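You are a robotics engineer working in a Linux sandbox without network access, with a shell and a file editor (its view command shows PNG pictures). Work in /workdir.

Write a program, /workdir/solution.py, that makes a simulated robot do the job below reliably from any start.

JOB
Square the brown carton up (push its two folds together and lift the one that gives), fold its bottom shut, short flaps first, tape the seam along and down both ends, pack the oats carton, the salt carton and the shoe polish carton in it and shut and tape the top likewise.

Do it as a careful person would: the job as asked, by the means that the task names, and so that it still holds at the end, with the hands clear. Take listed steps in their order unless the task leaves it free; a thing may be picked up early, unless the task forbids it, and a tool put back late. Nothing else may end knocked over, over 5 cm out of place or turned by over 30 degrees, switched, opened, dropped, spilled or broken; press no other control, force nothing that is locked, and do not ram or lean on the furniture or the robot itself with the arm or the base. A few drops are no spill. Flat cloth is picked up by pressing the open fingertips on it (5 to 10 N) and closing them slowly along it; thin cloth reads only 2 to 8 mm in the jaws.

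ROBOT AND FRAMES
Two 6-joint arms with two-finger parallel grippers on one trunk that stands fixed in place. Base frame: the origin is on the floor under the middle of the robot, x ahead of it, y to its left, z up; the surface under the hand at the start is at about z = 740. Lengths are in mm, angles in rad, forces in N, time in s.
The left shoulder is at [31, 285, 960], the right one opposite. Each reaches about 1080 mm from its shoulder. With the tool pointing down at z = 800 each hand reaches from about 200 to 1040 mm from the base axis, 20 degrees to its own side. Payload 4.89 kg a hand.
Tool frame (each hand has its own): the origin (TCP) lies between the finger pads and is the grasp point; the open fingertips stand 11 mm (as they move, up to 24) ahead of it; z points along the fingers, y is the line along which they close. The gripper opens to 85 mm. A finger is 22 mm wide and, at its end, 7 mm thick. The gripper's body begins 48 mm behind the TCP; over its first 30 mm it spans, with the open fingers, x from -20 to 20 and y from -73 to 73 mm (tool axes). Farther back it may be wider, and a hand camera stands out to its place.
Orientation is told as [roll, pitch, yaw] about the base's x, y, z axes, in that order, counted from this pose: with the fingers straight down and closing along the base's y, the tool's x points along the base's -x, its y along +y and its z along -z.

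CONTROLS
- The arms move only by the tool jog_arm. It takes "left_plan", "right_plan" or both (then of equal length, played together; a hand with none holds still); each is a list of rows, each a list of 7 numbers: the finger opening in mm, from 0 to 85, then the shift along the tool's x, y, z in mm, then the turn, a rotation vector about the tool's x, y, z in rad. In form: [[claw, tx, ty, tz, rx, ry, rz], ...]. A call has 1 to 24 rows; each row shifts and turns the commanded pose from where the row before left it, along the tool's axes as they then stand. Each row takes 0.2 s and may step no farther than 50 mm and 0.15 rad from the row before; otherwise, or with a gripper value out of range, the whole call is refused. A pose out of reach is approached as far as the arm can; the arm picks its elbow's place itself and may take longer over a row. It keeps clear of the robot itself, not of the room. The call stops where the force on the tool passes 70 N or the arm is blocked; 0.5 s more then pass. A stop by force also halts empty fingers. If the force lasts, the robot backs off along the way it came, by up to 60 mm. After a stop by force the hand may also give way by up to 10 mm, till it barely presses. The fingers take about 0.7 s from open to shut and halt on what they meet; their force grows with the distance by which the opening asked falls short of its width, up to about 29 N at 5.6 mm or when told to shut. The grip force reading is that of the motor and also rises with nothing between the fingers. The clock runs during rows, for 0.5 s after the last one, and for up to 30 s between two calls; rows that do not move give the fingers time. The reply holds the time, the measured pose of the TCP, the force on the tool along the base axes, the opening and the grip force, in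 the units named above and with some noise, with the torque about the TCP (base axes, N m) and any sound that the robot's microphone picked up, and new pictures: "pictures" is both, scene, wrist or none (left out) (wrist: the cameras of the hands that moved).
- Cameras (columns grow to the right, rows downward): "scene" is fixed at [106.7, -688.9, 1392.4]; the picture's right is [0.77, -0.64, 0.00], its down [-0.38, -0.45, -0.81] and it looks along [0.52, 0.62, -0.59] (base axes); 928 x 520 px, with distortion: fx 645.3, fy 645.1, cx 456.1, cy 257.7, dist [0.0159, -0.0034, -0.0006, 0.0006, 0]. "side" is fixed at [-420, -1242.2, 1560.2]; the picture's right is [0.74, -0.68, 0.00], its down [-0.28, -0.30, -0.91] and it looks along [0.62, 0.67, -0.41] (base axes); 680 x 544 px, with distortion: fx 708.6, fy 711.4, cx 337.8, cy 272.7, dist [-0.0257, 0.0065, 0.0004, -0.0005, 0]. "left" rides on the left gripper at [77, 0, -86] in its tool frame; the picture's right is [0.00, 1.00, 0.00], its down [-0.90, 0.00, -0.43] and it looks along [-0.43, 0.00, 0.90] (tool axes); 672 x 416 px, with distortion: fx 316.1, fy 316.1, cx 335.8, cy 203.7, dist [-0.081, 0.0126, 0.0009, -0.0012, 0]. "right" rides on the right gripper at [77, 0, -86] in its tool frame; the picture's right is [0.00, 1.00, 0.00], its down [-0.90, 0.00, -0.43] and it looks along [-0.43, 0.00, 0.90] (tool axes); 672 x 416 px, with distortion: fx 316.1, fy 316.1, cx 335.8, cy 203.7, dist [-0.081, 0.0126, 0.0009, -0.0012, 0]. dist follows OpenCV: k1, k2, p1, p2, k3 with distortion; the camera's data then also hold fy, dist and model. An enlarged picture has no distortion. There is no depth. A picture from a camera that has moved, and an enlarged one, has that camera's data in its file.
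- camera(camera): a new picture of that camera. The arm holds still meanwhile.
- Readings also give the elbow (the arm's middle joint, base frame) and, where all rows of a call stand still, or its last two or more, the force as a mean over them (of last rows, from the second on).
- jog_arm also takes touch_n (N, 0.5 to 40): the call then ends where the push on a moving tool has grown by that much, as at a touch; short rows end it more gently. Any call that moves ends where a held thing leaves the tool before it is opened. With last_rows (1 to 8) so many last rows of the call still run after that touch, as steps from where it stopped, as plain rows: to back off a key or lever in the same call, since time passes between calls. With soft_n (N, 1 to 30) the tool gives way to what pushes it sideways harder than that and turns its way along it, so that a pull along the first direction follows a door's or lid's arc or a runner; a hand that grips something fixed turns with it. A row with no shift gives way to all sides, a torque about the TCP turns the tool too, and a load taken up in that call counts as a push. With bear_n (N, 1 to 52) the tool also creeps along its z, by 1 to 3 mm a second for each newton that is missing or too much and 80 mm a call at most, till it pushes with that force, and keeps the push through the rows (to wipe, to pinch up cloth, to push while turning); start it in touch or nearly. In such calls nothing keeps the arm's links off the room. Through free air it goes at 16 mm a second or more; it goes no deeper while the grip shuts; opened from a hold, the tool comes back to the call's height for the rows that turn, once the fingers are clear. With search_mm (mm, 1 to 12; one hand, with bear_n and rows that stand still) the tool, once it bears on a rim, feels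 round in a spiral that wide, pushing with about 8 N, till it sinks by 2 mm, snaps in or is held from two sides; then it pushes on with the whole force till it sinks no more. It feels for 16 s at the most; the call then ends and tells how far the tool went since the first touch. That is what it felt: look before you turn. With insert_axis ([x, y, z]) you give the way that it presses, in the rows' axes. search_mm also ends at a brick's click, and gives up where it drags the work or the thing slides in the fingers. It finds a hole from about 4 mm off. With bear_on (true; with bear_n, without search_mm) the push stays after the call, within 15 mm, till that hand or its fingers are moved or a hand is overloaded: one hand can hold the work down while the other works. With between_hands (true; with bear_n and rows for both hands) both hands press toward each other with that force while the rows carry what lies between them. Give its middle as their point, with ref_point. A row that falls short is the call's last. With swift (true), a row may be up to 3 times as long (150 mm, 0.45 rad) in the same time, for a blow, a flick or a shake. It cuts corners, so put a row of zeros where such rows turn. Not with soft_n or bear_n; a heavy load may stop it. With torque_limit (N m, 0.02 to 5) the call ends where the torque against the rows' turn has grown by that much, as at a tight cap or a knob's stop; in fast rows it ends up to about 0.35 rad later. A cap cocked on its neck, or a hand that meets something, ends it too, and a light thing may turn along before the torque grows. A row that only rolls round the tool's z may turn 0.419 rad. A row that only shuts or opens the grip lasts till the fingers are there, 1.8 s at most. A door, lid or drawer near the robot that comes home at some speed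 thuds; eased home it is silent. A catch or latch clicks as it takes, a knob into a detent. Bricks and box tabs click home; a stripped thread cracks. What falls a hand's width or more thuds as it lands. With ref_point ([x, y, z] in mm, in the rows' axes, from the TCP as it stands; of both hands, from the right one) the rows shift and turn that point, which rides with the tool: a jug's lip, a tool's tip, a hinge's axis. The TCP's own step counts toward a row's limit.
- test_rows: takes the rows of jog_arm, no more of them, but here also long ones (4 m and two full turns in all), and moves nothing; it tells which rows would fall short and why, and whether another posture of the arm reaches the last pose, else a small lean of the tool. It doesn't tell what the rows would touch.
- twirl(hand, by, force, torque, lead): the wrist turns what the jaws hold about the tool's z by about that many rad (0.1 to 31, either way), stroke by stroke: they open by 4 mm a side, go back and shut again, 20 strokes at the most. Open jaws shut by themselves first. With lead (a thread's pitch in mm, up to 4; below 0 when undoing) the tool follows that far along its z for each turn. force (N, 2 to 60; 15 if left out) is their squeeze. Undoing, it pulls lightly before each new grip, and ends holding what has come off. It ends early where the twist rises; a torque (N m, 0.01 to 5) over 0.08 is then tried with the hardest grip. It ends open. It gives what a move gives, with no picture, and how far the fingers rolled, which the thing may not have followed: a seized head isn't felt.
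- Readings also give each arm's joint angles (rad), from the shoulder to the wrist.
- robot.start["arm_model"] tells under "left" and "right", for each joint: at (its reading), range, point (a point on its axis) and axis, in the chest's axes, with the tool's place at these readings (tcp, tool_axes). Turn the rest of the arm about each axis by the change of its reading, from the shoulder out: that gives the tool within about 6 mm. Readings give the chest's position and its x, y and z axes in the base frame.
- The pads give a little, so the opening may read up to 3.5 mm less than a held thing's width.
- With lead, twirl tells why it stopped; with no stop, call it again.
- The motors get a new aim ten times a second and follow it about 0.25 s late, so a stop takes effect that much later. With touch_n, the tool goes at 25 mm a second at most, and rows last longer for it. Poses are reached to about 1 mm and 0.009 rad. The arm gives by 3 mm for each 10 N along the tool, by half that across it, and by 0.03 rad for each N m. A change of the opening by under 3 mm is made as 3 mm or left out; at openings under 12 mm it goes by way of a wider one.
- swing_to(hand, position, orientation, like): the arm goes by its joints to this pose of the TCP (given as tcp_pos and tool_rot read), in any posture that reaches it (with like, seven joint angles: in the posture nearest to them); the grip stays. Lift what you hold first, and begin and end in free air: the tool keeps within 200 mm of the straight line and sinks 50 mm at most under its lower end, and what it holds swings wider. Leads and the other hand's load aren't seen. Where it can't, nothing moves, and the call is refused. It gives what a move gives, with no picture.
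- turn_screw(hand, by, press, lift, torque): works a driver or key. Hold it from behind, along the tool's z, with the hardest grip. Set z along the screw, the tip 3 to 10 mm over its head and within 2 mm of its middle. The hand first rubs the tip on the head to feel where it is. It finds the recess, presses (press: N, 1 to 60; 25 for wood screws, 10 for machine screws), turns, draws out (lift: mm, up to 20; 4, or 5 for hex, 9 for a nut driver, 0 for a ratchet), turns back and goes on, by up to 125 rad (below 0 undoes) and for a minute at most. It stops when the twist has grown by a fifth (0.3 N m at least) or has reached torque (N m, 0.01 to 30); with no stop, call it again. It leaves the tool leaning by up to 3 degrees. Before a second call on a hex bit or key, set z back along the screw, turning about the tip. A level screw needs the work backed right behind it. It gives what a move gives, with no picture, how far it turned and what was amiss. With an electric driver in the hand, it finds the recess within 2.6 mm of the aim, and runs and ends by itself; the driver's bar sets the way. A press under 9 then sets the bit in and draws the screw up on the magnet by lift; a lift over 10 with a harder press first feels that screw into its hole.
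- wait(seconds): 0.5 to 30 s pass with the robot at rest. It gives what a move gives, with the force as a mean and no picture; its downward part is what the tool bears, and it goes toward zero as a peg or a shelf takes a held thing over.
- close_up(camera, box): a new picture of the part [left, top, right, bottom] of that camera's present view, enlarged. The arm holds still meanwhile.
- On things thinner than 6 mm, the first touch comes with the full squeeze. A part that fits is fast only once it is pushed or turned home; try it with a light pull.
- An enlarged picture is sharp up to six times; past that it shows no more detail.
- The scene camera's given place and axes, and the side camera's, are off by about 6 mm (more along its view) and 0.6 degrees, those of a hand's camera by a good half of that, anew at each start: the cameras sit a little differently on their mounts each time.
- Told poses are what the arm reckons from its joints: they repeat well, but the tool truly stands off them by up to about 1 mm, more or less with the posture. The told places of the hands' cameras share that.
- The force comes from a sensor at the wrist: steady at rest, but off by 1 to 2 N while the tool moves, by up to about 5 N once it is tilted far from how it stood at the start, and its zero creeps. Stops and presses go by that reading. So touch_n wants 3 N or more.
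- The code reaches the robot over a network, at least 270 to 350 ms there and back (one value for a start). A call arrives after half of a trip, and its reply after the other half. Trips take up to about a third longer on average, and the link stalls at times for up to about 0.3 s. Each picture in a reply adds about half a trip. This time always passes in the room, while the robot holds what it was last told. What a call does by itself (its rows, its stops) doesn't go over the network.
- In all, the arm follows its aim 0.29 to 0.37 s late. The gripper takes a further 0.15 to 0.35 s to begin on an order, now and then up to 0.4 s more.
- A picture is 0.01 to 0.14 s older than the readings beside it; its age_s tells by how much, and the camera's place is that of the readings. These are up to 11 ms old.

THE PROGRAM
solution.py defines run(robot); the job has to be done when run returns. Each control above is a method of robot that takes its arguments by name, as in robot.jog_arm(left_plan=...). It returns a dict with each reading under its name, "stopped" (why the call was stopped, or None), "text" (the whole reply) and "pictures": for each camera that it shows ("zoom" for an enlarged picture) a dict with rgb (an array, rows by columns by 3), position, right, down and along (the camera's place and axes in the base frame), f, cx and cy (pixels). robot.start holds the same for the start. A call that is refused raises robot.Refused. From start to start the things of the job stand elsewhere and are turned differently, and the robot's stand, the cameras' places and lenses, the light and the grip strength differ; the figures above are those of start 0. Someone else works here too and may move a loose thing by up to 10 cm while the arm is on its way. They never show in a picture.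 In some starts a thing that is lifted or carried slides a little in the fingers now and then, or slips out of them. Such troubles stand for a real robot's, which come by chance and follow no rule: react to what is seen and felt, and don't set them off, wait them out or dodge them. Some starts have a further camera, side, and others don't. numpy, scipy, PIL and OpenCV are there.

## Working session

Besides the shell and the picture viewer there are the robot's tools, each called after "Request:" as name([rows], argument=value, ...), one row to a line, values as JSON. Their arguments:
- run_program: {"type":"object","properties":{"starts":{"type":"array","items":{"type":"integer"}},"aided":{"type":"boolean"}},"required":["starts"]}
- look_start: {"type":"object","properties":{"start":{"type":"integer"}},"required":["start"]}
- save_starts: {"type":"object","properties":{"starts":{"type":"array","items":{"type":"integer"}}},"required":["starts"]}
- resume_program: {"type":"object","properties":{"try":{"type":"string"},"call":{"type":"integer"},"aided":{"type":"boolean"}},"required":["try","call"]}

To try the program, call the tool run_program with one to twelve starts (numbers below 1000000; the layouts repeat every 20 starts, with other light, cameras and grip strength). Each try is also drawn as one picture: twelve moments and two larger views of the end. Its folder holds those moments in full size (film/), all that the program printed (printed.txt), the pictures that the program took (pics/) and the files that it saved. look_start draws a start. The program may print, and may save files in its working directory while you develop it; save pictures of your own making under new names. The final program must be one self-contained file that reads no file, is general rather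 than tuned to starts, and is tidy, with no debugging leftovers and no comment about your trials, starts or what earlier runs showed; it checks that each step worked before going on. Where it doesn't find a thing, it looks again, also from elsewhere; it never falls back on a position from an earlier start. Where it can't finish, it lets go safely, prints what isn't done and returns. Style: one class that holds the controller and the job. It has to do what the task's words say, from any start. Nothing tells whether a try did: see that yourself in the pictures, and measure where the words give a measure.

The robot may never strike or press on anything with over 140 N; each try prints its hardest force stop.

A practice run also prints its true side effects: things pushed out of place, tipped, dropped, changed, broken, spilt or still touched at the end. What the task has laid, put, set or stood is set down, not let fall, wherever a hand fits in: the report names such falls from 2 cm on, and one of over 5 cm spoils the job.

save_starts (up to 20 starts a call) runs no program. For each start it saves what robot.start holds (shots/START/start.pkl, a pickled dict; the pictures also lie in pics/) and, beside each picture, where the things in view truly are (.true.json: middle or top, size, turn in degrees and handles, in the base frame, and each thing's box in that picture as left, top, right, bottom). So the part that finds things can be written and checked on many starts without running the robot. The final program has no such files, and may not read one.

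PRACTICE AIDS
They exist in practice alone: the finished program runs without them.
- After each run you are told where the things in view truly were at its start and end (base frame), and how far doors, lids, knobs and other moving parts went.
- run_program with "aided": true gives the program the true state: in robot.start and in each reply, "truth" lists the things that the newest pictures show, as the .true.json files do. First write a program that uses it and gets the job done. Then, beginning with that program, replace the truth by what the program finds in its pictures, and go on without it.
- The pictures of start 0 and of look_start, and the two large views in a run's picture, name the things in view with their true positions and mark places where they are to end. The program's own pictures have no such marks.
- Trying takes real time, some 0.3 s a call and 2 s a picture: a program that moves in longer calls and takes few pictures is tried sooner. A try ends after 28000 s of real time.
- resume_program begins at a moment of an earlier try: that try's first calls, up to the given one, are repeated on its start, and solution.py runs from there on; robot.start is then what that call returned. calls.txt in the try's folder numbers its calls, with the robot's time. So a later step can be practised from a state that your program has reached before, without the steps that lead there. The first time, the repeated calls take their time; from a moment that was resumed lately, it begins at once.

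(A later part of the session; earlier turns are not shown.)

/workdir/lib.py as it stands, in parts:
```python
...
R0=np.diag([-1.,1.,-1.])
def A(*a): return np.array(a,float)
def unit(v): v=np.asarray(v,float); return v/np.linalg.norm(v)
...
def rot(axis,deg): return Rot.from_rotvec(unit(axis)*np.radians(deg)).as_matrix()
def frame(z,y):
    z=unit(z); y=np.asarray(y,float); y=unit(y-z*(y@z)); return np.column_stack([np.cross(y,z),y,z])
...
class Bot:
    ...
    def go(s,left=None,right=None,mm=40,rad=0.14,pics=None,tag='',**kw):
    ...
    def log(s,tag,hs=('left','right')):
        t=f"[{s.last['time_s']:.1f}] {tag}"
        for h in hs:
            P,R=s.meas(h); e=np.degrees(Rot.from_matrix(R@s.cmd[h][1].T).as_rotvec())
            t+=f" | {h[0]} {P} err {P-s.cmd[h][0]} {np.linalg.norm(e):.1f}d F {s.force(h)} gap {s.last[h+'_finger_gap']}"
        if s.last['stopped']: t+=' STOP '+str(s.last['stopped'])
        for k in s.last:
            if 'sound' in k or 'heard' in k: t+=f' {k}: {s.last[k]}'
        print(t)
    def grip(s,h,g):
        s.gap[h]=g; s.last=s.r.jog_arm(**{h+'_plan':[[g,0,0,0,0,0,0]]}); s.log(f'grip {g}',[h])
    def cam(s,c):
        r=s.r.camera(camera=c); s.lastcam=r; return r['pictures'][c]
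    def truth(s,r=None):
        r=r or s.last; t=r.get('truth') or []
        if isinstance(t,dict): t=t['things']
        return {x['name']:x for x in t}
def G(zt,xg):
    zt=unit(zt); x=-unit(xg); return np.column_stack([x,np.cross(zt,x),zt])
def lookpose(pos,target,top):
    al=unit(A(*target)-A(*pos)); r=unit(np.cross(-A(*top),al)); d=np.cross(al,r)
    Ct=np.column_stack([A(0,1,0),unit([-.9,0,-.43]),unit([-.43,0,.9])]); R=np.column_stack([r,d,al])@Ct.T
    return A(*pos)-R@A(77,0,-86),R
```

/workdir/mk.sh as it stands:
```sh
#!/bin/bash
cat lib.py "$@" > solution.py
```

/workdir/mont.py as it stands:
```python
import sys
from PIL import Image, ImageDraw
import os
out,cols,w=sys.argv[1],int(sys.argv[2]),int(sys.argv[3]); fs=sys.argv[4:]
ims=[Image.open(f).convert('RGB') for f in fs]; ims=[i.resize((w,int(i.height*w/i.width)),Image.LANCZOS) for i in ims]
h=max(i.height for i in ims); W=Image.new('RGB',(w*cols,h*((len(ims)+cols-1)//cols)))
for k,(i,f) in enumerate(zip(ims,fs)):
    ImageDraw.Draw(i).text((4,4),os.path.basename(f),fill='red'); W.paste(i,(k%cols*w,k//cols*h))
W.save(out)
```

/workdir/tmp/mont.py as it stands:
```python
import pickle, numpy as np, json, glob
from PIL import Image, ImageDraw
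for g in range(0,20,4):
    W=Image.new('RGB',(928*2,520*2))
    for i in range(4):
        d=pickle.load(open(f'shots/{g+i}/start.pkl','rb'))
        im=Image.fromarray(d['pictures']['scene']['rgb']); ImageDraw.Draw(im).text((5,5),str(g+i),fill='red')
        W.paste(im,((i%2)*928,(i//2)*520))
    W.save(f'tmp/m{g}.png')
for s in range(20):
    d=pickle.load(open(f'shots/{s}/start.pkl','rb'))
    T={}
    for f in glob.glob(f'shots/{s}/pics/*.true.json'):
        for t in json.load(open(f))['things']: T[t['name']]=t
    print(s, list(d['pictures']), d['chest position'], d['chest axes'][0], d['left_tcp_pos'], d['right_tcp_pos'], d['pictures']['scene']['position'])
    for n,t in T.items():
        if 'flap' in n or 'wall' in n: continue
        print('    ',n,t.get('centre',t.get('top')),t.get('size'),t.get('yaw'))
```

```bash
cd /workdir; R=runs/004_start17; head -32 $R/printed.txt | cut -c1-190; python3 mont.py tmp/a.png 3 600 $(ls $R/pics/*_left.png | tail -7) $(ls $R/pics/*_scene.png | tail -2)
```

```text
[3.1] at gun | r [ 571.1 -597.3  774.2] err [-0.3 -0.6  0.2] 0.1d F [-0.2 -0.1  0.3] gap 50.3
[5.0] grip 0 | r [ 571.  -596.9  774. ] err [-0.4 -0.2  0. ] 0.1d F [-1.5  0.   0.4] gap 21.8
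21.8
[6.8] lift | r [ 571.  -597.   833.7] err [-0.4 -0.3 -0.3] 0.4d F [ 0.   0.8 -3.2] gap 21.8
[-0.1, 0.7, -3.3] [-0.19, 0.12, 0.01] {'name': 'red tape gun', 'centre': [622.0, -570.0, 813.0], 'size': [307.0, 125.0, 58.0], 'yaw': 10.0, 'tilt': 19, 'foot_top_z': [736.0, 891.0], 'handles
[12.8]  | l [591.2 -59.9 850.3] err [-8.8 36.9 33.2] 18.8d F [-1.   2.1 -0.5] gap 85.0 | r [ 569.8 -512.5 1023. ] err [ -0.2 -12.5 -27. ] 1.4d F [ 0.   0.5 -4.1] gap 21.8
{'name': 'red tape gun', 'centre': [622.0, -494.0, 986.0], 'size': [307.0, 125.0, 58.0], 'yaw': 2.0, 'tilt': 39, 'foot_top_z': [867.0, 1106.0], 'handles': [[549.0, -513.0, 1045.0]]}
[18.9]  | r [ 644.6 -311.  1023.1] err [ -5.4 -11.  -26.9] 1.3d F [-5.4 -0.4 -3.8] gap 21.8
{'name': 'red tape gun', 'centre': [661.0, -275.0, 970.0], 'size': [307.0, 125.0, 58.0], 'yaw': 91.0, 'tilt': 128, 'foot_top_z': [831.0, 1109.0], 'handles': [[645.0, -333.0, 1044.0]]}
[-5.6, -1.2, -3.9] [-0.23, 0.06, -0.72]
[22.6]  | r [ 685.6 -309.9  947.7] err [ -4.4  -9.9 -27.3] 1.4d F [-5.9 -0.6 -3.8] gap 21.8
[24.6] touch | r [ 684.8 -310.2  939.2] err [0. 0. 0.] 0.0d F [-5.7 -0.3 -2.1] gap 21.8 STOP stopped in row 6 (right hand): the force on the tool changed by as much as was asked; the command
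[26.3] press | r [ 685.2 -310.9  938.3] err [ 0.4 -0.7  0.6] 0.4d F [-5.  -1.8  1.4] gap 21.8
[28.1] roll | r [ 665.1 -309.8  938. ] err [0.3 0.4 0.3] 0.6d F [-4.   0.2 -0.4] gap 21.8
[0.02, 0.01, -0.69]
[29.9] roll | r [ 645.3 -309.9  937.7] err [0.5 0.3 0. ] 0.8d F [-2.9  0.3  0.2] gap 21.8
[0.12, -0.08, -0.69]
[31.6] roll | r [ 625.7 -310.   937.8] err [0.9 0.2 0.1] 0.9d F [-3.5 -0.1  0.3] gap 21.8
[0.2, -0.07, -0.77]
[33.4] roll | r [ 604.8 -310.4  937.5] err [ 0.  -0.2 -0.2] 0.9d F [-4.4  0.   0.1] gap 21.8
[0.23, -0.05, -0.85]
[35.2] roll | r [ 584.9 -310.2  937.6] err [ 0.1  0.  -0.1] 1.0d F [-3.2  0.7  0.7] gap 21.8
[0.2, -0.09, -0.74]
[38.1] up | r [ 570.3 -310.1  952.8] err [0.5 0.1 0.1] 0.1d F [-5.1 -0.2 -4.3] gap 21.8
[-0.15, 0.06, -0.66]
[40.1] up | r [ 555.2 -310.6  967.8] err [ 0.4 -0.4  0.1] 0.2d F [-5.2 -0.7 -4.2] gap 21.8
[-0.16, 0.06, -0.68]
[42.1] up | r [ 540.  -309.6  982.8] err [0.2 0.6 0.1] 0.1d F [-5.5  0.2 -4.2] gap 21.8
[-0.17, 0.06, -0.72]
dict_keys(['brown carton', 'oats carton', 'brown carton inside', 'salt carton', 'shoe polish carton', 'red tape gun', 'brown carton left wall', 'brown carton left top flap', 'brown carton le
[44.2] tilt | r [ 569.9 -310.8  975.9] err [ 0.2  0.4 -0.2] 0.4d F [-6.1 -0.3 -3.9] gap 21.8
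[-0.21, 0.01, -0.81]
```

View /workdir/tmp/a.png

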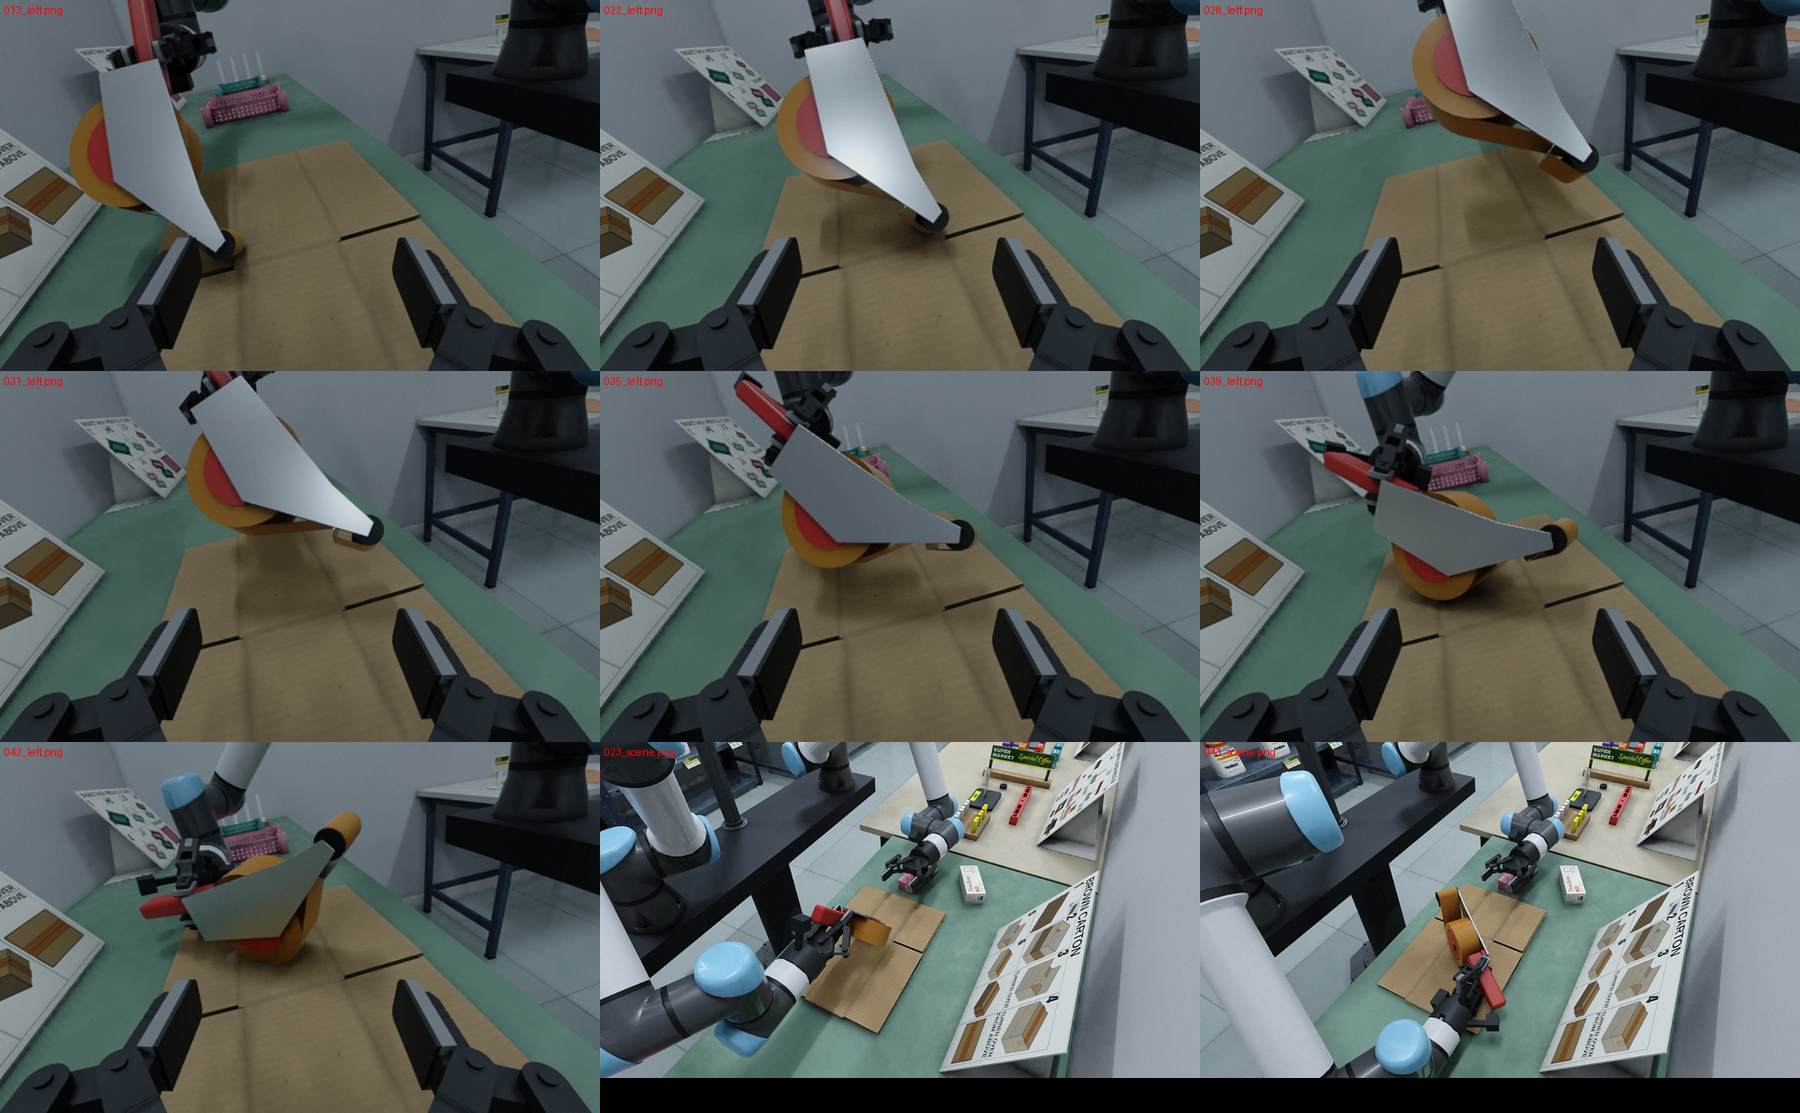

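```bash
cd /workdir
python3 - <<'E'
s=open('/workdir/lib.py').read()
s=s.replace("t+=' STOP '+str(s.last['stopped'])","t+=' STOP '+str(s.last['stopped'])[:70]")
open('/workdir/lib.py','w').write(s)
E
cat >> lib.py <<'E'
def about(pose,c,axis,deg):
    Q=rot(axis,deg); return (c+Q@(pose[0]-c),Q@pose[1])
def gunlog(b,r=None):
    t=b.truth(r).get('red tape gun')
    if t: print('   gun',t['centre'],t['yaw'],t['tilt'],t.get('handles'))
E
cat > e1.py <<'E'
def run(robot):
    b=Bot(robot)
    Rg=rot(Z,10)@R0; ex=rot(Z,10)@X; ey=np.cross(Z,ex); g=A(530,-604,772)+46*ex
    b.go(right=[(g+[0,0,100],Rg,45),(g,Rg)],tag='at gun')
    b.grip('right',0); b.cam('right')
    c=A(530,-604,740)+231*ex-45*ey
    b.go(right=[about((g,Rg),c,ex,a) for a in range(5,61,5)],pics='wrist',tag='roll'); gunlog(b)
    p=about((g,Rg),c,ex,75); q=about((g,Rg),c,ex,90)
    b.go(right=[(p[0]+[0,0,50],p[1]),(q[0]+[0,0,150],q[1])],pics='wrist',tag='up'); gunlog(b)
    b.go(left=lookpose([500,0,900],[620,-300,790],Z),pics='wrist')
    H=lambda lean: G(Y,rot(Y,lean)@-Z)
    b.go(right=[([600,-400,1050],G(Y,X)),([650,-250,1050],H(0))],pics='both'); gunlog(b)
    b.go(right=([710,-250,975],H(0)))
    b.go(right=([710,-250,930],H(0)),mm=3,touch_n=5,tag='touch')
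    P=b.cmd['right'][0]; b.go(right=(P-[0,0,3],None),tag='press'); b.cam('left'); gunlog(b,b.lastcam)
    for k in range(5):
        b.go(right=(b.cmd['right'][0]+[-20,0,0],None),mm=5,tag='roll')
    b.cam('left'); b.cam('scene')
    for k in range(3):
        b.go(right=(b.cmd['right'][0]+[-15,0,15],None),mm=5,tag='up')
    b.cam('left'); gunlog(b,b.lastcam)
    ro=A(-185,-33,3); roller=b.cmd['right'][0]+b.cmd['right'][1]@ro
    for k in range(1,7):
        R=H(10*k); b.go(right=(roller+[-2*k,0,2*k]-R@ro,R),mm=15,tag='tilt')
        if k%2==0: b.cam('left')
    b.cam('scene')
E
./mk.sh e1.py
```

```text
(no output)
```

Request:
run_program(starts=[17], aided=true)

```text
start 17: the program ran to its end; ended at 56 s after 32 calls; force stops 0; side effects: order gun is still touched; picture: runs/005_start17/film.png
truly, at the start (base frame, mm): brown carton middle [595.0, -130.0, 742.0], turned -90.0 degrees; oats carton middle [748.0, 124.0, 760.0], turned 119.0 degrees; brown carton inside top [550.0, -130.0, 828.0], turned -90.0 degrees; salt carton middle [582.0, 66.0, 758.0], turned -98.0 degrees; shoe polish carton middle [565.0, 206.0, 755.0], turned -81.0 degrees; brown carton back wall middle [595.0, -300.0, 752.0], turned to 178.0 degrees (shut 90.0, open 0.0); brown carton right wall middle [595.0, -335.0, 745.0], turned to 2.0 degrees (shut 90.0, open 0.0); brown carton back top flap middle [689.0, -300.0, 752.0], turned to 0.0 degrees (shut 90.0, open 0.0); brown carton right top flap middle [685.0, -335.0, 745.0], turned to -0.0 degrees (shut 90.0, open 0.0); brown carton back bottom flap middle [501.0, -300.0, 752.0], turned to 0.0 degrees (shut 90.0, open 0.0); brown carton right bottom flap middle [505.0, -335.0, 745.0], turned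 to -0.0 degrees (shut 90.0, open 0.0); red tape gun middle [619.0, -571.0, 769.0], turned 10.0 degrees; brown carton front top flap middle [689.0, -130.0, 742.0], turned to 0.0 degrees (shut 90.0, open 0.0); brown carton left wall middle [595.0, -95.0, 749.0], turned to 2.0 degrees (shut 90.0, open 0.0); brown carton front bottom flap middle [501.0, -130.0, 742.0], turned to 0.0 degrees (shut 90.0, open 0.0); eight tile middle [590.0, 410.0, 777.0], turned -90.0 degrees
truly, at the end (base frame, mm): brown carton middle [595.0, -130.0, 742.0], turned -90.0 degrees; oats carton middle [748.0, 124.0, 760.0], turned 119.0 degrees; brown carton inside top [550.0, -130.0, 828.0], turned -90.0 degrees; salt carton middle [582.0, 66.0, 758.0], turned -98.0 degrees; shoe polish carton middle [565.0, 206.0, 755.0], turned -81.0 degrees; red tape gun middle [663.0, -248.0, 849.0], turned 180.0 degrees; brown carton back top flap middle [689.0, -300.0, 751.0], turned to 0.3 degrees (shut 90.0, open 0.0); brown carton left bottom flap middle [505.0, -95.0, 749.0], turned to 0.0 degrees (shut 90.0, open 0.0); brown carton left wall middle [595.0, -95.0, 749.0], turned to 2.0 degrees (shut 90.0, open 0.0); brown carton right top flap middle [685.0, -335.0, 745.0], turned to 0.0 degrees (shut 90.0, open 0.0); brown carton front bottom flap middle [501.0, -130.0, 742.0], turned to 0.0 degrees (shut 90.0, open 0.0); brown carton back wall middle [595.0, -300.0, 752.0], turned to 178.0 degrees (shut 90.0, open 0.0); brown carton front top flap middle [689.0, -130.0, 742.0], turned to 0.0 degrees (shut 90.0, open 0.0); brown carton left top flap middle [685.0, -95.0, 749.0], turned to 0.0 degrees (shut 90.0, open 0.0); brown carton back bottom flap middle [501.0, -300.0, 752.0], turned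 to 0.0 degrees (shut 90.0, open 0.0); brown carton right bottom flap middle [505.0, -335.0, 745.0], turned to -0.0 degrees (shut 90.0, open 0.0)
truly, parts that move: brown carton back wall turns from 90 (shut) to 0 (open) degrees: 178 at the start, 178 to 178 on the way, 178 at the end; brown carton right wall turns from 90 (shut) to 0 (open) degrees: 2 at the start, 2 to 2 on the way, 2 at the end; brown carton back top flap turns from 90 (shut) to 0 (open) degrees: 0 at the start, 0 to 0.4 on the way, 0.3 at the end; brown carton right top flap turns from 90 (shut) to 0 (open) degrees: -0 at the start, -0.1 to -0 on the way, 0 at the end; brown carton back bottom flap turns from 90 (shut) to 0 (open) degrees: 0 at the start, 0 to 0 on the way, 0 at the end; brown carton right bottom flap turns from 90 (shut) to 0 (open) degrees: -0 at the start, -0 to -0 on the way, -0 at the end; brown carton front top flap turns from 90 (shut) to 0 (open) degrees: 0 at the start, 0 to 0 on the way, 0 at the end; brown carton left wall turns from 90 (shut) to 0 (open) degrees: 2 at the start, 2 to 2 on the way, 2 at the end
 [-0.2 -0.1  0.2] gap 45.2
[5.4] grip 0 | r [ 575.2 -596.4  771.8] err [-0.1 -0.4 -0.2] 0.2d F [-0.4  0.1  1. ] gap 21.8
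[9.3] roll | r [ 584.1 -646.2  794. ] err [ 0.1 -0.7 -1. ] 0.2d F [-3.8  0.6 -1.9] gap 21.8
   gun [630.0, -625.0, 807.0] 12.0 59 [[540.0, -654.0, 794.0]]
[11.5] up | r [ 589.1 -673.   934. ] err [ 0.4 -1.2 -1. ] 0.2d F [-5.4 -0.5 -4. ] gap 21.8
   gun [636.0, -660.0, 951.0] 13.0 90 [[545.0, -681.0, 934.0]]
[16.4]  | l [537.6 -48.3 886.1] err [0. 0. 0.] 0.0d F [-1.2  1.4 -0.2] gap 85.0 STOP stopped in row 17 (left hand): the arm was blocked (forearm on somethi
[21.8]  | r [ 649.6 -250.5 1049.9] err [-0.4 -0.5 -0.1] 0.5d F [-5.5 -0.4 -3.9] gap 21.8
   gun [667.0, -245.0, 1001.0] 91.0 93 [[650.0, -250.0, 1094.0]]
[23.7]  | r [ 709.1 -250.   974.5] err [-0.9  0.  -0.5] 0.2d F [-5.4 -0.4 -3.8] gap 21.8
[26.3] touch | r [ 709.4 -250.4  955.6] err [0. 0. 0.] 0.0d F [-5.5 -0.3 -2.7] gap 21.8 STOP stopped in row 9 (right hand): the force on the tool changed by as muc
[27.5] press | r [ 709.8 -250.4  955.3] err [0.4 0.  2.7] 0.1d F [-4.7  0.3  5.8] gap 21.8
   gun [727.0, -246.0, 906.0] 99.0 93 [[710.0, -250.0, 1000.0]]
[29.7] roll | r [ 689.5 -250.7  954.9] err [ 0.1 -0.3  2.3] 0.0d F [-3.2  0.3  4. ] gap 21.8
[31.4] roll | r [ 669.5 -250.   954.5] err [0.1 0.4 1.9] 0.1d F [-3.4  0.3  4. ] gap 21.8
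[33.2] roll | r [ 649.3 -250.1  954.3] err [-0.1  0.3  1.7] 0.1d F [-3.6  0.1  4.1] gap 21.8
[35.1] roll | r [ 629.8 -250.5  954.6] err [ 0.4 -0.1  2. ] 0.0d F [-3.9 -0.4  4.3] gap 21.8
[36.8] roll | r [ 609.9 -250.3  954.3] err [0.5 0.1 1.7] 0.1d F [-3.  -0.5  4.8] gap 21.8
[39.7] up | r [ 594.3 -250.8  967.5] err [-0.1 -0.4 -0.1] 0.0d F [-4.7 -0.1 -4. ] gap 21.8
[41.8] up | r [ 579.5 -250.6  982.6] err [ 0.1 -0.2  0. ] 0.1d F [-4.8 -0.3 -4.1] gap 21.8
[43.8] up | r [ 564.3 -251.4  997.9] err [-0.1 -1.   0.3] 0.0d F [-4.9 -0.3 -3.9] gap 21.8
   gun [581.0, -248.0, 950.0] 131.0 90 [[565.0, -249.0, 1043.0]]
[45.8] tilt | r [ 593.6 -250.5  991.3] err [-0.4 -0.4  0.2] 0.3d F [-5.9 -0.1 -3.3] gap 21.8
[47.5] tilt | r [ 622.  -250.3  978.5] err [ 0.3 -0.2 -0.7] 0.1d F [-5.8 -0.6 -3.3] gap 21.8
[49.3] tilt | r [ 646.3 -249.9  962.4] err [-0.2  0.2  0.1] 0.1d F [-5.6 -0.1 -3.2] gap 21.8
[50.8] tilt | r [ 667.6 -249.9  941. ] err [ 0.   0.2 -0.1] 0.2d F [-5.3 -0.2 -3.3] gap 21.8
[52.6] tilt | r [ 684.5 -249.9  916.5] err [0.2 0.2 0.3] 0.3d F [-6.  -0.2 -2.7] gap 21.8
[54.5] tilt | r [ 696.3 -250.4  889. ] err [ 0.2 -0.3  0.5] 0.2d F [-5.7 -0.9 -3.6] gap 21.8
```

```bash
cd /workdir; R=runs/005_start17; grep -n blocked $R/calls.txt | cut -c1-200; python3 mont.py tmp/a.png 3 520 $(ls $R/pics/*_left.png | tail -6|head -4) $(ls $R/pics/*_right.png | sed -n '2p;4p')
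```

```text
(no output)
```

View /workdir/tmp/a.png

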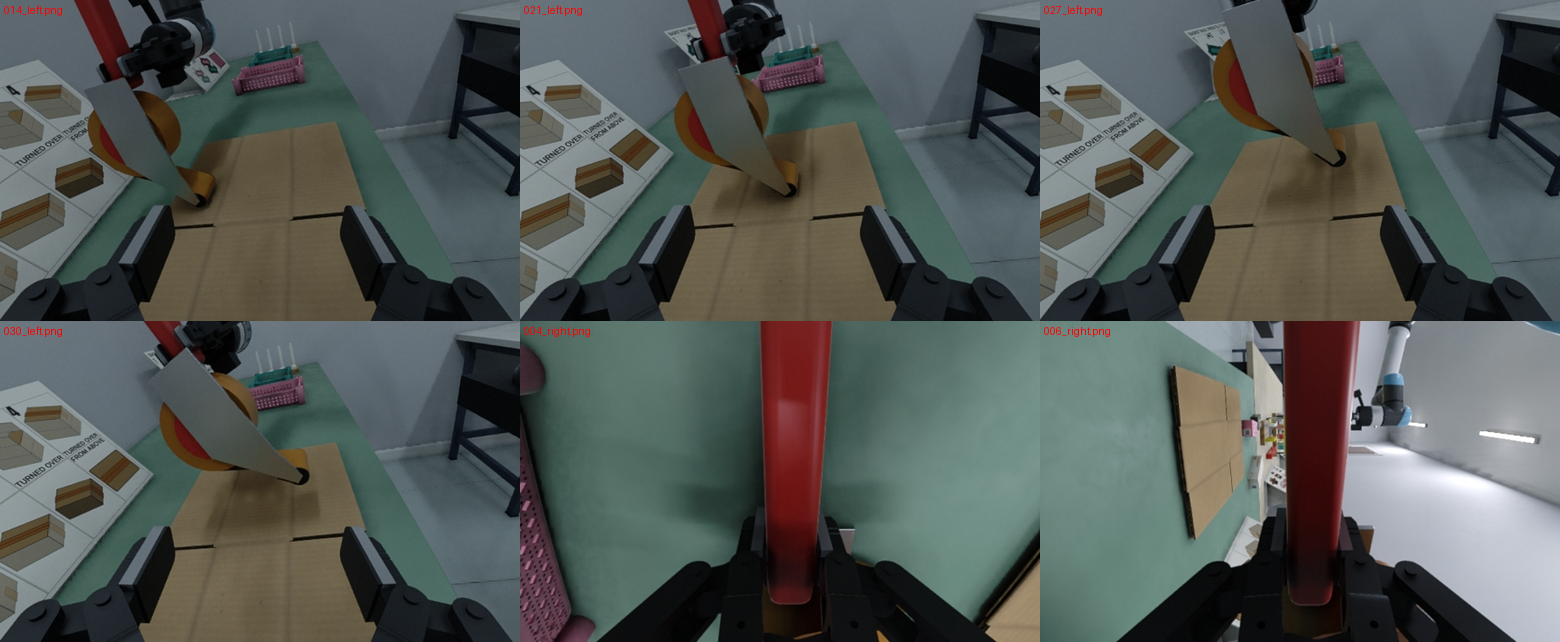

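```bash
cd /workdir
cat >> lib.py <<'E'
def tipz(g): return 24-(57-np.sqrt(57**2-(g/2-5)**2))
def at(p,R,off,g=None): return (np.asarray(p,float)-R@np.asarray(off,float),R,g)
SH={'right wall':'rw','back wall':'bw','left wall':'lw'}
def clog(b,r=None):
    T=b.truth(r); o='   '
    t=T.get('brown carton')
    if t: o+=f"C {t['centre']} y{t['yaw']} t{t['tilt']} "
    for n in sorted(T):
        if n.startswith('brown carton ') and 'now' in T[n]:
            w=n.split()[2:]; o+=''.join(x[0] for x in w[:2])+f"={T[n]['now']:.0f} "
    print(o)
E
cat > e1.py <<'E'
def run(robot):
    b=Bot(robot); t=b.truth()['brown carton']; c=A(*t['centre'][:2],740); u=rot(Z,t['yaw'])@X; v=np.cross(Z,u)
    Aa,B=c-120*u,c+120*u+[0,0,3]
    RL=frame(-Z,v); RR=rot(v,30)@frame(-Z,-u); g=60
    lo=A(0,-g/2,tipz(g)); ll=A(-11,0,tipz(g))
    b.go(left=[at(Aa-3*u+100*Z,RL,ll,g),at(Aa-3*u+2*Z,RL,ll,g)],right=[at(c+300*u+100*Z,RR,lo,g),at(c+300*u+5*Z,RR,lo,g)],tag='down')
    b.go(right=at(c+275*u+5*Z,RR,lo),mm=2,touch_n=4,tag='push'); b.cam('scene'); clog(b,b.lastcam)
    P=b.cmd['right'][0]+RR@lo; print('tip',(P-c)@u)
    def arc(th,r=166,o=2): 
        d=np.cos(np.radians(th))*u+np.sin(np.radians(th))*Z; n=np.cross(v,d)
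        return at(B+r*d+o*n,RR,lo)
    b.go(right=[at(P+10*Z-1.5*u,RR,lo),at(P+20*Z-4*u,RR,lo)],mm=4,tag='lift'); b.cam('scene'); clog(b,b.lastcam)
    b.go(right=[arc(a) for a in range(15,46,5)],tag='45'); b.cam('scene'); clog(b,b.lastcam)
    b.go(right=[arc(a,160) for a in range(50,71,5)],tag='70'); b.cam('scene'); clog(b,b.lastcam)
    b.go(left=at(Aa-3*u+2*Z,rot(v,-15)@RL,ll,g))
    b.go(right=[arc(a,155) for a in range(75,91,5)],tag='90'); b.cam('scene'); clog(b,b.lastcam)
    b.go(right=[arc(a,155) for a in range(85,39,-5)],tag='back'); b.cam('scene'); clog(b,b.lastcam)
    b.last=robot.wait(seconds=5); b.cam('scene'); clog(b,b.lastcam)
E
./mk.sh e1.py
```

```text
(no output)
```

Request:
run_program(starts=[17], aided=true)

```text
start 17: the program ran to its end; ended at 30 s after 16 calls; force stops 1, the hardest at 88 N; side effects: order carton right is still touched; order carton left is still touched; picture: runs/006_start17/film.png
truly, at the start (base frame, mm): brown carton middle [595.0, -130.0, 742.0], turned -90.0 degrees; oats carton middle [748.0, 124.0, 760.0], turned 119.0 degrees; brown carton inside top [550.0, -130.0, 828.0], turned -90.0 degrees; salt carton middle [582.0, 66.0, 758.0], turned -98.0 degrees; shoe polish carton middle [565.0, 206.0, 755.0], turned -81.0 degrees; brown carton back wall middle [595.0, -300.0, 752.0], turned to 178.0 degrees (shut 90.0, open 0.0); brown carton right wall middle [595.0, -335.0, 745.0], turned to 2.0 degrees (shut 90.0, open 0.0); brown carton back top flap middle [689.0, -300.0, 752.0], turned to 0.0 degrees (shut 90.0, open 0.0); brown carton right top flap middle [685.0, -335.0, 745.0], turned to -0.0 degrees (shut 90.0, open 0.0); brown carton back bottom flap middle [501.0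, -300.0, 752.0], turned to 0.0 degrees (shut 90.0, open 0.0); brown carton right bottom flap middle [505.0, -335.0, 745.0], turned to -0.0 degrees (shut 90.0, open 0.0); red tape gun middle [619.0, -571.0, 769.0], turned 10.0 degrees; brown carton front top flap middle [689.0, -130.0, 742.0], turned to 0.0 degrees (shut 90.0, open 0.0); brown carton left wall middle [595.0, -95.0, 749.0], turned to 2.0 degrees (shut 90.0, open 0.0); brown carton front bottom flap middle [501.0, -130.0, 742.0], turned to 0.0 degrees (shut 90.0, open 0.0); eight tile middle [590.0, 410.0, 777.0], turned -90.0 degrees
truly, at the end (base frame, mm): brown carton middle [596.0, -109.0, 777.0], turned -90.0 degrees; oats carton middle [748.0, 124.0, 760.0], turned 119.0 degrees; brown carton inside top [551.0, -84.0, 860.0], turned -90.0 degrees; salt carton middle [587.0, 91.0, 758.0], turned -103.0 degrees; shoe polish carton middle [565.0, 206.0, 755.0], turned -81.0 degrees; brown carton right wall middle [596.0, -305.0, 839.0], turned to 2.0 degrees (shut 90.0, open 0.0); brown carton back wall middle [596.0, -269.0, 835.0], turned to 178.0 degrees (shut 90.0, open 0.0); brown carton left wall middle [596.0, -74.0, 773.0], turned to 2.0 degrees (shut 90.0, open 0.0); brown carton right bottom flap middle [506.0, -305.0, 839.0], turned to -0.0 degrees (shut 90.0, open 0.0); brown carton right top flap middle [686.0, -305.0, 839.0], turned to -0.0 degrees (shut 90.0, open 0.0); brown carton back bottom flap middle [502.0, -269.0, 835.0], turned to 0.0 degrees (shut 90.0, open 0.0); brown carton left top flap middle [686.0, -74.0, 773.0], turned to -0.0 degrees (shut 90.0, open 0.0); brown carton left bottom flap middle [506.0, -74.0, 773.0], turned to 0.0 degrees (shut 90.0, open 0.0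); brown carton back top flap middle [690.0, -269.0, 835.0], turned to 0.0 degrees (shut 90.0, open 0.0); brown carton front top flap middle [690.0, -109.0, 777.0], turned to 0.3 degrees (shut 90.0, open 0.0); brown carton front bottom flap middle [502.0, -109.0, 776.0], turned to -0.0 degrees (shut 90.0, open 0.0)
truly, parts that move: brown carton back wall turns from 90 (shut) to 0 (open) degrees: 178 at the start, 177.9 to 178 on the way, 178 at the end; brown carton right wall turns from 90 (shut) to 0 (open) degrees: 2 at the start, 2 to 2.1 on the way, 2 at the end; brown carton back top flap turns from 90 (shut) to 0 (open) degrees: 0 at the start, 0 to 0 on the way, 0 at the end; brown carton right top flap turns from 90 (shut) to 0 (open) degrees: -0 at the start, -0 to -0 on the way, -0 at the end; brown carton back bottom flap turns from 90 (shut) to 0 (open) degrees: 0 at the start, 0 to 0 on the way, 0 at the end; brown carton right bottom flap turns from 90 (shut) to 0 (open) degrees: -0 at the start, -0 to -0 on the way, -0 at the end; brown carton front top flap turns from 90 (shut) to 0 (open) degrees: 0 at the start, 0 to 0.3 on the way, 0.3 at the end; brown carton left wall turns from 90 (shut) to 0 (open) degrees: 2 at the start, 2 to 2.1 on the way, 2 at the end
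[3.9] down | l [595.2   4.2 760.3] err [0.2 0.2 0.1] 0.2d F [ 0.5 -0.2 -0.3] gap 60.5 | r [ 594.6 -413.5  775.9] err [-0.4 -0.4  0.1] 0.2d F [-1.6  0.3  0.9] gap 60.5
[6.9] push | r [ 595.3 -397.5  775.3] err [0. 0. 0.] 0.0d F [-1.4 -0.3  0.3] gap 60.5 STOP stopped in row 11 (right hand): the force on the tool changed by as mu
   C [595.0, -126.0, 742.0] y-90.0 t0 bb=0 bt=0 bw=178 fb=0 ft=0 lb=0 lt=0 lw=2 rb=-0 rt=-0 rw=2 
tip 284.36826516380177
[9.6] lift | r [ 595.4 -394.8  795.8] err [ 0.1 -1.3  0.5] 0.1d F [-1.6 -4.4  0.2] gap 61.6
   C [595.0, -125.0, 748.0] y-90.0 t3 bb=0 bt=0 bw=178 fb=0 ft=-0 lb=0 lt=0 lw=2 rb=-0 rt=-0 rw=2 
[12.4] 45 | r [ 594.5 -351.7  889.6] err [-0.5  0.2 -0.1] 0.2d F [-1.  -1.2  0.5] gap 60.5
   C [595.0, -120.0, 784.0] y-90.0 t21 bb=0 bt=0 bw=178 fb=-0 ft=-0 lb=0 lt=0 lw=2 rb=-0 rt=-0 rw=2 
[14.9] 70 | r [ 596.6 -300.8  932.2] err [  1.6 -11.1   8.7] 1.7d F [ -2.  -32.5  17.2] gap 82.7
   C [596.0, -104.0, 799.0] y-90.0 t29 bb=0 bt=0 bw=178 fb=-0 ft=-0 lb=0 lt=0 lw=2 rb=-0 rt=-0 rw=2 
[17.4]  | l [596.   18.2 760.6] err [1.  9.9 3.8] 1.9d F [-1.8 27.8 10.3] gap 61.6
[18.8] 90 | r [ 600.2 -291.2  942. ] err [0. 0. 0.] 0.0d F [-1.9 -3.3  0.5] gap 85.4 STOP stopped in row 4 (right hand): the force on the tool passed its limit 
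   C [599.0, -99.0, 804.0] y-90.0 t30 bb=0 bt=0 bw=178 fb=-0 ft=0 lb=0 lt=0 lw=2 rb=-0 rt=-0 rw=2 
[23.1] back | r [ 593.6 -352.9  870.3] err [-1.4  0.3 -1.6] 1.2d F [-0.9 -2.1  0.9] gap 60.5
   C [596.0, -109.0, 776.0] y-90.0 t17 bb=0 bt=0 bw=178 fb=-0 ft=0 lb=0 lt=-0 lw=2 rb=-0 rt=-0 rw=2 
   C [596.0, -109.0, 776.0] y-90.0 t17 bb=0 bt=0 bw=178 fb=-0 ft=0 lb=0 lt=-0 lw=2 rb=-0 rt=-0 rw=2
```

```bash
cd /workdir
sed -i "s/now'\]:.0f/now']:.1f/" lib.py
cat > e1.py <<'E'
def run(robot):
    b=Bot(robot); t=b.truth()['brown carton']; c=A(*t['centre'][:2],740); u=rot(Z,t['yaw'])@X; v=np.cross(Z,u)
    Aa,B=c-120*u,c+120*u+[0,0,3]
    RL=frame(-Z,v); RR=frame(-Z,-v); g=60
    ll=A(-11,0,tipz(g))
    b.go(left=[at(Aa-3*u+100*Z,RL,ll,g),at(Aa-3*u+1.5*Z,RL,ll,g)],right=[at(c+300*u+100*Z,RR,ll,g),at(c+300*u+1.5*Z,RR,ll,g)],tag='down')
    b.go(right=at(c+275*u+1.5*Z,RR,ll),mm=2,touch_n=5,tag='push'); 
    P=b.cmd['right'][0]+RR@ll; print('tip',(P-c)@u)
    for k in range(1,7):
        b.go(right=at(P-2.5*k*u,RR,ll),mm=2,tag='push')
        b.go(right=at(P-2.5*k*u+5*Z,RR,ll),mm=2,tag='lift',pics='wrist'); clog(b)
        if b.truth()['brown carton right wall']['now']>5: break
        b.go(right=at(P-2.5*k*u,RR,ll),mm=2,tag='down')
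    b.cam('scene')
E
./mk.sh e1.py
```

```text
(no output)
```

Request:
run_program(starts=[17], aided=true)

```text
start 17: the program ran to its end; ended at 36 s after 21 calls; force stops 0; side effects: order carton is still touched; order carton right is still touched; order carton back is still touched; order carton left is still touched; order salt is still touched; picture: runs/007_start17/film.png
truly, at the start (base frame, mm): brown carton middle [595.0, -130.0, 742.0], turned -90.0 degrees; oats carton middle [748.0, 124.0, 760.0], turned 119.0 degrees; brown carton inside top [550.0, -130.0, 828.0], turned -90.0 degrees; salt carton middle [582.0, 66.0, 758.0], turned -98.0 degrees; shoe polish carton middle [565.0, 206.0, 755.0], turned -81.0 degrees; brown carton back wall middle [595.0, -300.0, 752.0], turned to 178.0 degrees (shut 90.0, open 0.0); brown carton right wall middle [595.0, -335.0, 745.0], turned to 2.0 degrees (shut 90.0, open 0.0); brown carton back top flap middle [689.0, -300.0, 752.0], turned to 0.0 degrees (shut 90.0, open 0.0); brown carton right top flap middle [685.0, -335.0, 745.0], turned to -0.0 degrees (shut 90.0, open 0.0); brown carton back bottom flap middle [501.0, -300.0, 752.0], turned to 0.0 degrees (shut 90.0, open 0.0); brown carton right bottom flap middle [505.0, -335.0, 745.0], turned to -0.0 degrees (shut 90.0, open 0.0); red tape gun middle [619.0, -571.0, 769.0], turned 10.0 degrees; brown carton front top flap middle [689.0, -130.0, 742.0], turned to 0.0 degrees (shut 90.0, open 0.0); brown carton left wall middle [595.0, -95.0, 749.0], turned to 2.0 degrees (shut 90.0, open 0.0); brown carton front bottom flap middle [501.0, -130.0, 742.0], turned to 0.0 degrees (shut 90.0, open 0.0); eight tile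 middle [590.0, 410.0, 777.0], turned -90.0 degrees
truly, at the end (base frame, mm): brown carton middle [596.0, -118.0, 742.0], turned -90.0 degrees; oats carton middle [748.0, 124.0, 760.0], turned 119.0 degrees; brown carton inside top [551.0, -118.0, 828.0], turned -90.0 degrees; salt carton middle [582.0, 69.0, 758.0], turned -98.0 degrees; shoe polish carton middle [565.0, 206.0, 755.0], turned -81.0 degrees; brown carton left wall middle [596.0, -83.0, 749.0], turned to 2.1 degrees (shut 90.0, open 0.0); brown carton right wall middle [596.0, -324.0, 745.0], turned to 2.1 degrees (shut 90.0, open 0.0); brown carton back wall middle [596.0, -288.0, 752.0], turned to 177.9 degrees (shut 90.0, open 0.0); brown carton left top flap middle [686.0, -83.0, 749.0], turned to 0.0 degrees (shut 90.0, open 0.0); brown carton left bottom flap middle [506.0, -83.0, 749.0], turned to 0.0 degrees (shut 90.0, open 0.0); brown carton right bottom flap middle [506.0, -323.0, 745.0], turned to -0.0 degrees (shut 90.0, open 0.0); brown carton right top flap middle [686.0, -323.0, 745.0], turned to -0.0 degrees (shut 90.0, open 0.0); red tape gun middle [619.0, -571.0, 769.0], turned 10.0 degrees; brown carton back bottom flap middle [502.0, -288.0, 752.0], turned to 0.0 degrees (shut 90.0, open 0.0); brown carton back top flap middle [690.0, -288.0, 752.0], turned to 0.0 degrees (shut 90.0, open 0.0); brown carton front top flap middle [690.0, -118.0, 742.0], turned to 0.0 degrees (shut 90.0, open 0.0)
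truly, parts that move: brown carton back wall turns from 90 (shut) to 0 (open) degrees: 178 at the start, 176.2 to 178 on the way, 177.9 at the end; brown carton right wall turns from 90 (shut) to 0 (open) degrees: 2 at the start, 2 to 3.8 on the way, 2.1 at the end; brown carton back top flap turns from 90 (shut) to 0 (open) degrees: 0 at the start, 0 to 0 on the way, 0 at the end; brown carton right top flap turns from 90 (shut) to 0 (open) degrees: -0 at the start, -0 to -0 on the way, -0 at the end; brown carton back bottom flap turns from 90 (shut) to 0 (open) degrees: 0 at the start, 0 to 0 on the way, 0 at the end; brown carton right bottom flap turns from 90 (shut) to 0 (open) degrees: -0 at the start, -0 to -0 on the way, -0 at the end; brown carton front top flap turns from 90 (shut) to 0 (open) degrees: 0 at the start, 0 to 0 on the way, 0 at the end; brown carton left wall turns from 90 (shut) to 0 (open) degrees: 2 at the start, 2 to 3.8 on the way, 2.1 at the end
[-0.2  0.2  0.4] gap 60.5 STOP stopped in row 11 (right hand): the force on the tool changed by as mu
tip 285.1
[8.3] push | r [ 594.8 -425.1  759.1] err [-0.2 -1.5 -0.1] 0.5d F [-0.2 -3.6 -0.1] gap 60.5
[9.9] lift | r [ 594.6 -424.9  764.3] err [-0.4 -1.3  0.1] 0.5d F [-0.1 -3.  -1. ] gap 60.5
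   C [595.0, -125.0, 743.0] y-90.0 t1 bb=0.0 bt=0.0 bw=178.0 ft=0.0 lb=0.0 lt=0.0 lw=2.0 rb=-0.0 rt=-0.0 rw=2.0 
[11.6] down | r [ 595.2 -425.1  759.2] err [ 0.2 -1.5  0. ] 0.5d F [ 0.5 -3.2  0.6] gap 60.5
[13.0] push | r [ 594.4 -424.   759.2] err [-0.6 -2.9  0. ] 0.6d F [ 0.7 -6.6  0.3] gap 60.5
[14.6] lift | r [ 595.4 -423.5  763.9] err [ 0.4 -2.4 -0.3] 0.7d F [-0.1 -6.6 -0.3] gap 60.5
   C [595.0, -123.0, 743.0] y-90.0 t1 bb=0.0 bt=0.0 bw=178.0 ft=0.0 lb=0.0 lt=0.0 lw=2.0 rb=-0.0 rt=-0.0 rw=2.0 
[16.4] down | r [ 595.2 -423.6  759.2] err [ 0.2 -2.5  0. ] 0.6d F [ 0.6 -7.1 -0.7] gap 60.5
[17.8] push | r [ 594.8 -422.5  759.3] err [-0.2 -3.9  0.1] 0.5d F [  0.  -10.3   0.3] gap 60.5
[19.4] lift | r [ 595.4 -422.3  763.9] err [ 0.4 -3.7 -0.3] 0.5d F [ -0.4 -10.   -0.6] gap 60.5
   C [595.0, -122.0, 743.0] y-90.0 t1 bb=0.0 bt=0.0 bw=178.0 ft=0.0 lb=0.0 lt=0.0 lw=2.0 rb=-0.0 rt=-0.0 rw=2.0 
[21.2] down | r [ 594.6 -422.4  759.5] err [-0.4 -3.8  0.3] 0.5d F [  0.1 -10.3   0.3] gap 60.5
[22.6] push | r [ 595.1 -421.6  759.7] err [ 0.1 -5.5  0.5] 0.6d F [  0.  -15.8   0.6] gap 60.5
[24.2] lift | r [ 595.2 -421.3  763.8] err [ 0.2 -5.2 -0.4] 0.6d F [ -0.8 -13.7   0.4] gap 60.5
   C [596.0, -121.0, 742.0] y-90.0 t0 bb=0.0 bt=0.0 bw=177.1 ft=-0.0 lb=0.0 lt=0.0 lw=2.9 rb=-0.0 rt=-0.0 rw=2.9 
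[25.9] down | r [ 595.2 -421.4  759.2] err [ 0.2 -5.3  0. ] 0.6d F [ -0.4 -14.1   0.4] gap 60.5
[27.3] push | r [ 594.9 -420.7  759.6] err [-0.1 -7.1  0.4] 0.7d F [ -0.1 -17.9   0.1] gap 60.5
[28.9] lift | r [ 594.9 -419.8  764.4] err [-0.1 -6.2  0.2] 0.7d F [  0.4 -16.2  -0.4] gap 60.5
   C [595.0, -120.0, 742.0] y-90.0 t0 bb=0.0 bt=0.0 bw=176.2 ft=-0.0 lb=0.0 lt=0.0 lw=3.8 rb=-0.0 rt=-0.0 rw=3.8 
[30.6] down | r [ 595.2 -420.   759.5] err [ 0.2 -6.4  0.3] 0.7d F [ -0.2 -17.3   0.7] gap 60.5
[32.0] push | r [ 595.3 -419.1  759.2] err [ 0.3 -8.   0. ] 0.9d F [ -0.3 -22.4   0.2] gap 60.5
[33.6] lift | r [ 595.1 -418.6  764.1] err [ 0.1 -7.5 -0.1] 0.9d F [ -0.7 -19.8  -0.1] gap 60.5
   C [596.0, -118.0, 742.0] y-90.0 t0 bb=0.0 bt=0.0 bw=176.2 ft=0.0 lb=0.0 lt=0.0 lw=3.8 rb=-0.0 rt=-0.0 rw=3.8 
[35.4] down | r [ 595.4 -418.6  759.5] err [ 0.4 -7.5  0.3] 0.9d F [ -0.1 -21.    0.7] gap 60.5
```

```bash
cd /workdir
cat > e1.py <<'E'
def peek(b):
    r=b.r.camera(camera='scene'); clog(b,r)
def run(robot):
    b=Bot(robot); t=b.truth()['brown carton']; c=A(*t['centre'][:2],740); u=rot(Z,t['yaw'])@X; v=np.cross(Z,u)
    Aa=c-120*u
    RL=frame(-Z,v); RR=frame(-Z,-v); g=60
    ll=A(-11,0,tipz(g))
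    b.go(left=[at(Aa-3*u+100*Z,RL,ll,g),at(Aa-3*u+1.5*Z,RL,ll,g)],right=[at(c+300*u+100*Z,RR,ll,g),at(c+300*u+1.5*Z,RR,ll,g)],tag='down')
    b.go(right=at(c+275*u+1.5*Z,RR,ll),mm=2,touch_n=5,tag='push'); 
    P=b.cmd['right'][0]+RR@ll
    b.go(left=at(Aa-3*u+8*u+1.5*Z,RL,ll),right=at(P-8*u,RR,ll),mm=2,tag='push')
    B=P-170*u; B[2]=743.5; ct=A(-11,0,tipz(g)-9)
    def arc(th):
        d=np.cos(np.radians(th))*u+np.sin(np.radians(th))*Z; C=B+170*d; dg=unit(C-(B-240*u))
        pre=max(2,8*min(1,6/th))
        return at(C-pre*dg+Z*1*(th<3),rot(v,-th/4)@RR,ct)
    def lf(th):
        k=max(0,min(45,th-60)); R=rot(v,-k)@RL
        return at(Aa-3*u+8*min(1,6/th)*u+(1.5+22*np.sin(np.radians(k)))*Z,R,ll)
    def sweep(l,tag): b.go(left=[lf(a) for a in l],right=[arc(a) for a in l],tag=tag)
    sweep([3,4,5,6,8,10,13,16,20],'20'); peek(b)
    sweep(range(25,61,5),'60'); peek(b)
    prev=60
    for top in(90,110,125):
        sweep(range(prev+5,top+1,5),f'{top}'); peek(b)
        P,R=b.cmd['right']
        l=[arc(a) for a in range(top,top-41,-5)]
        b.go(right=l,tag='back'); peek(b); b.last=robot.wait(seconds=5); peek(b)
        b.go(right=l[::-1]); prev=top
E
./mk.sh e1.py; python3 -c "
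from lib import *
u=-Y; v=np.cross(Z,u); print(v, rot(v,-20)@-Z)"
```

```text
[1. 0. 0.] [ 0.  -0.3 -0.9]
```

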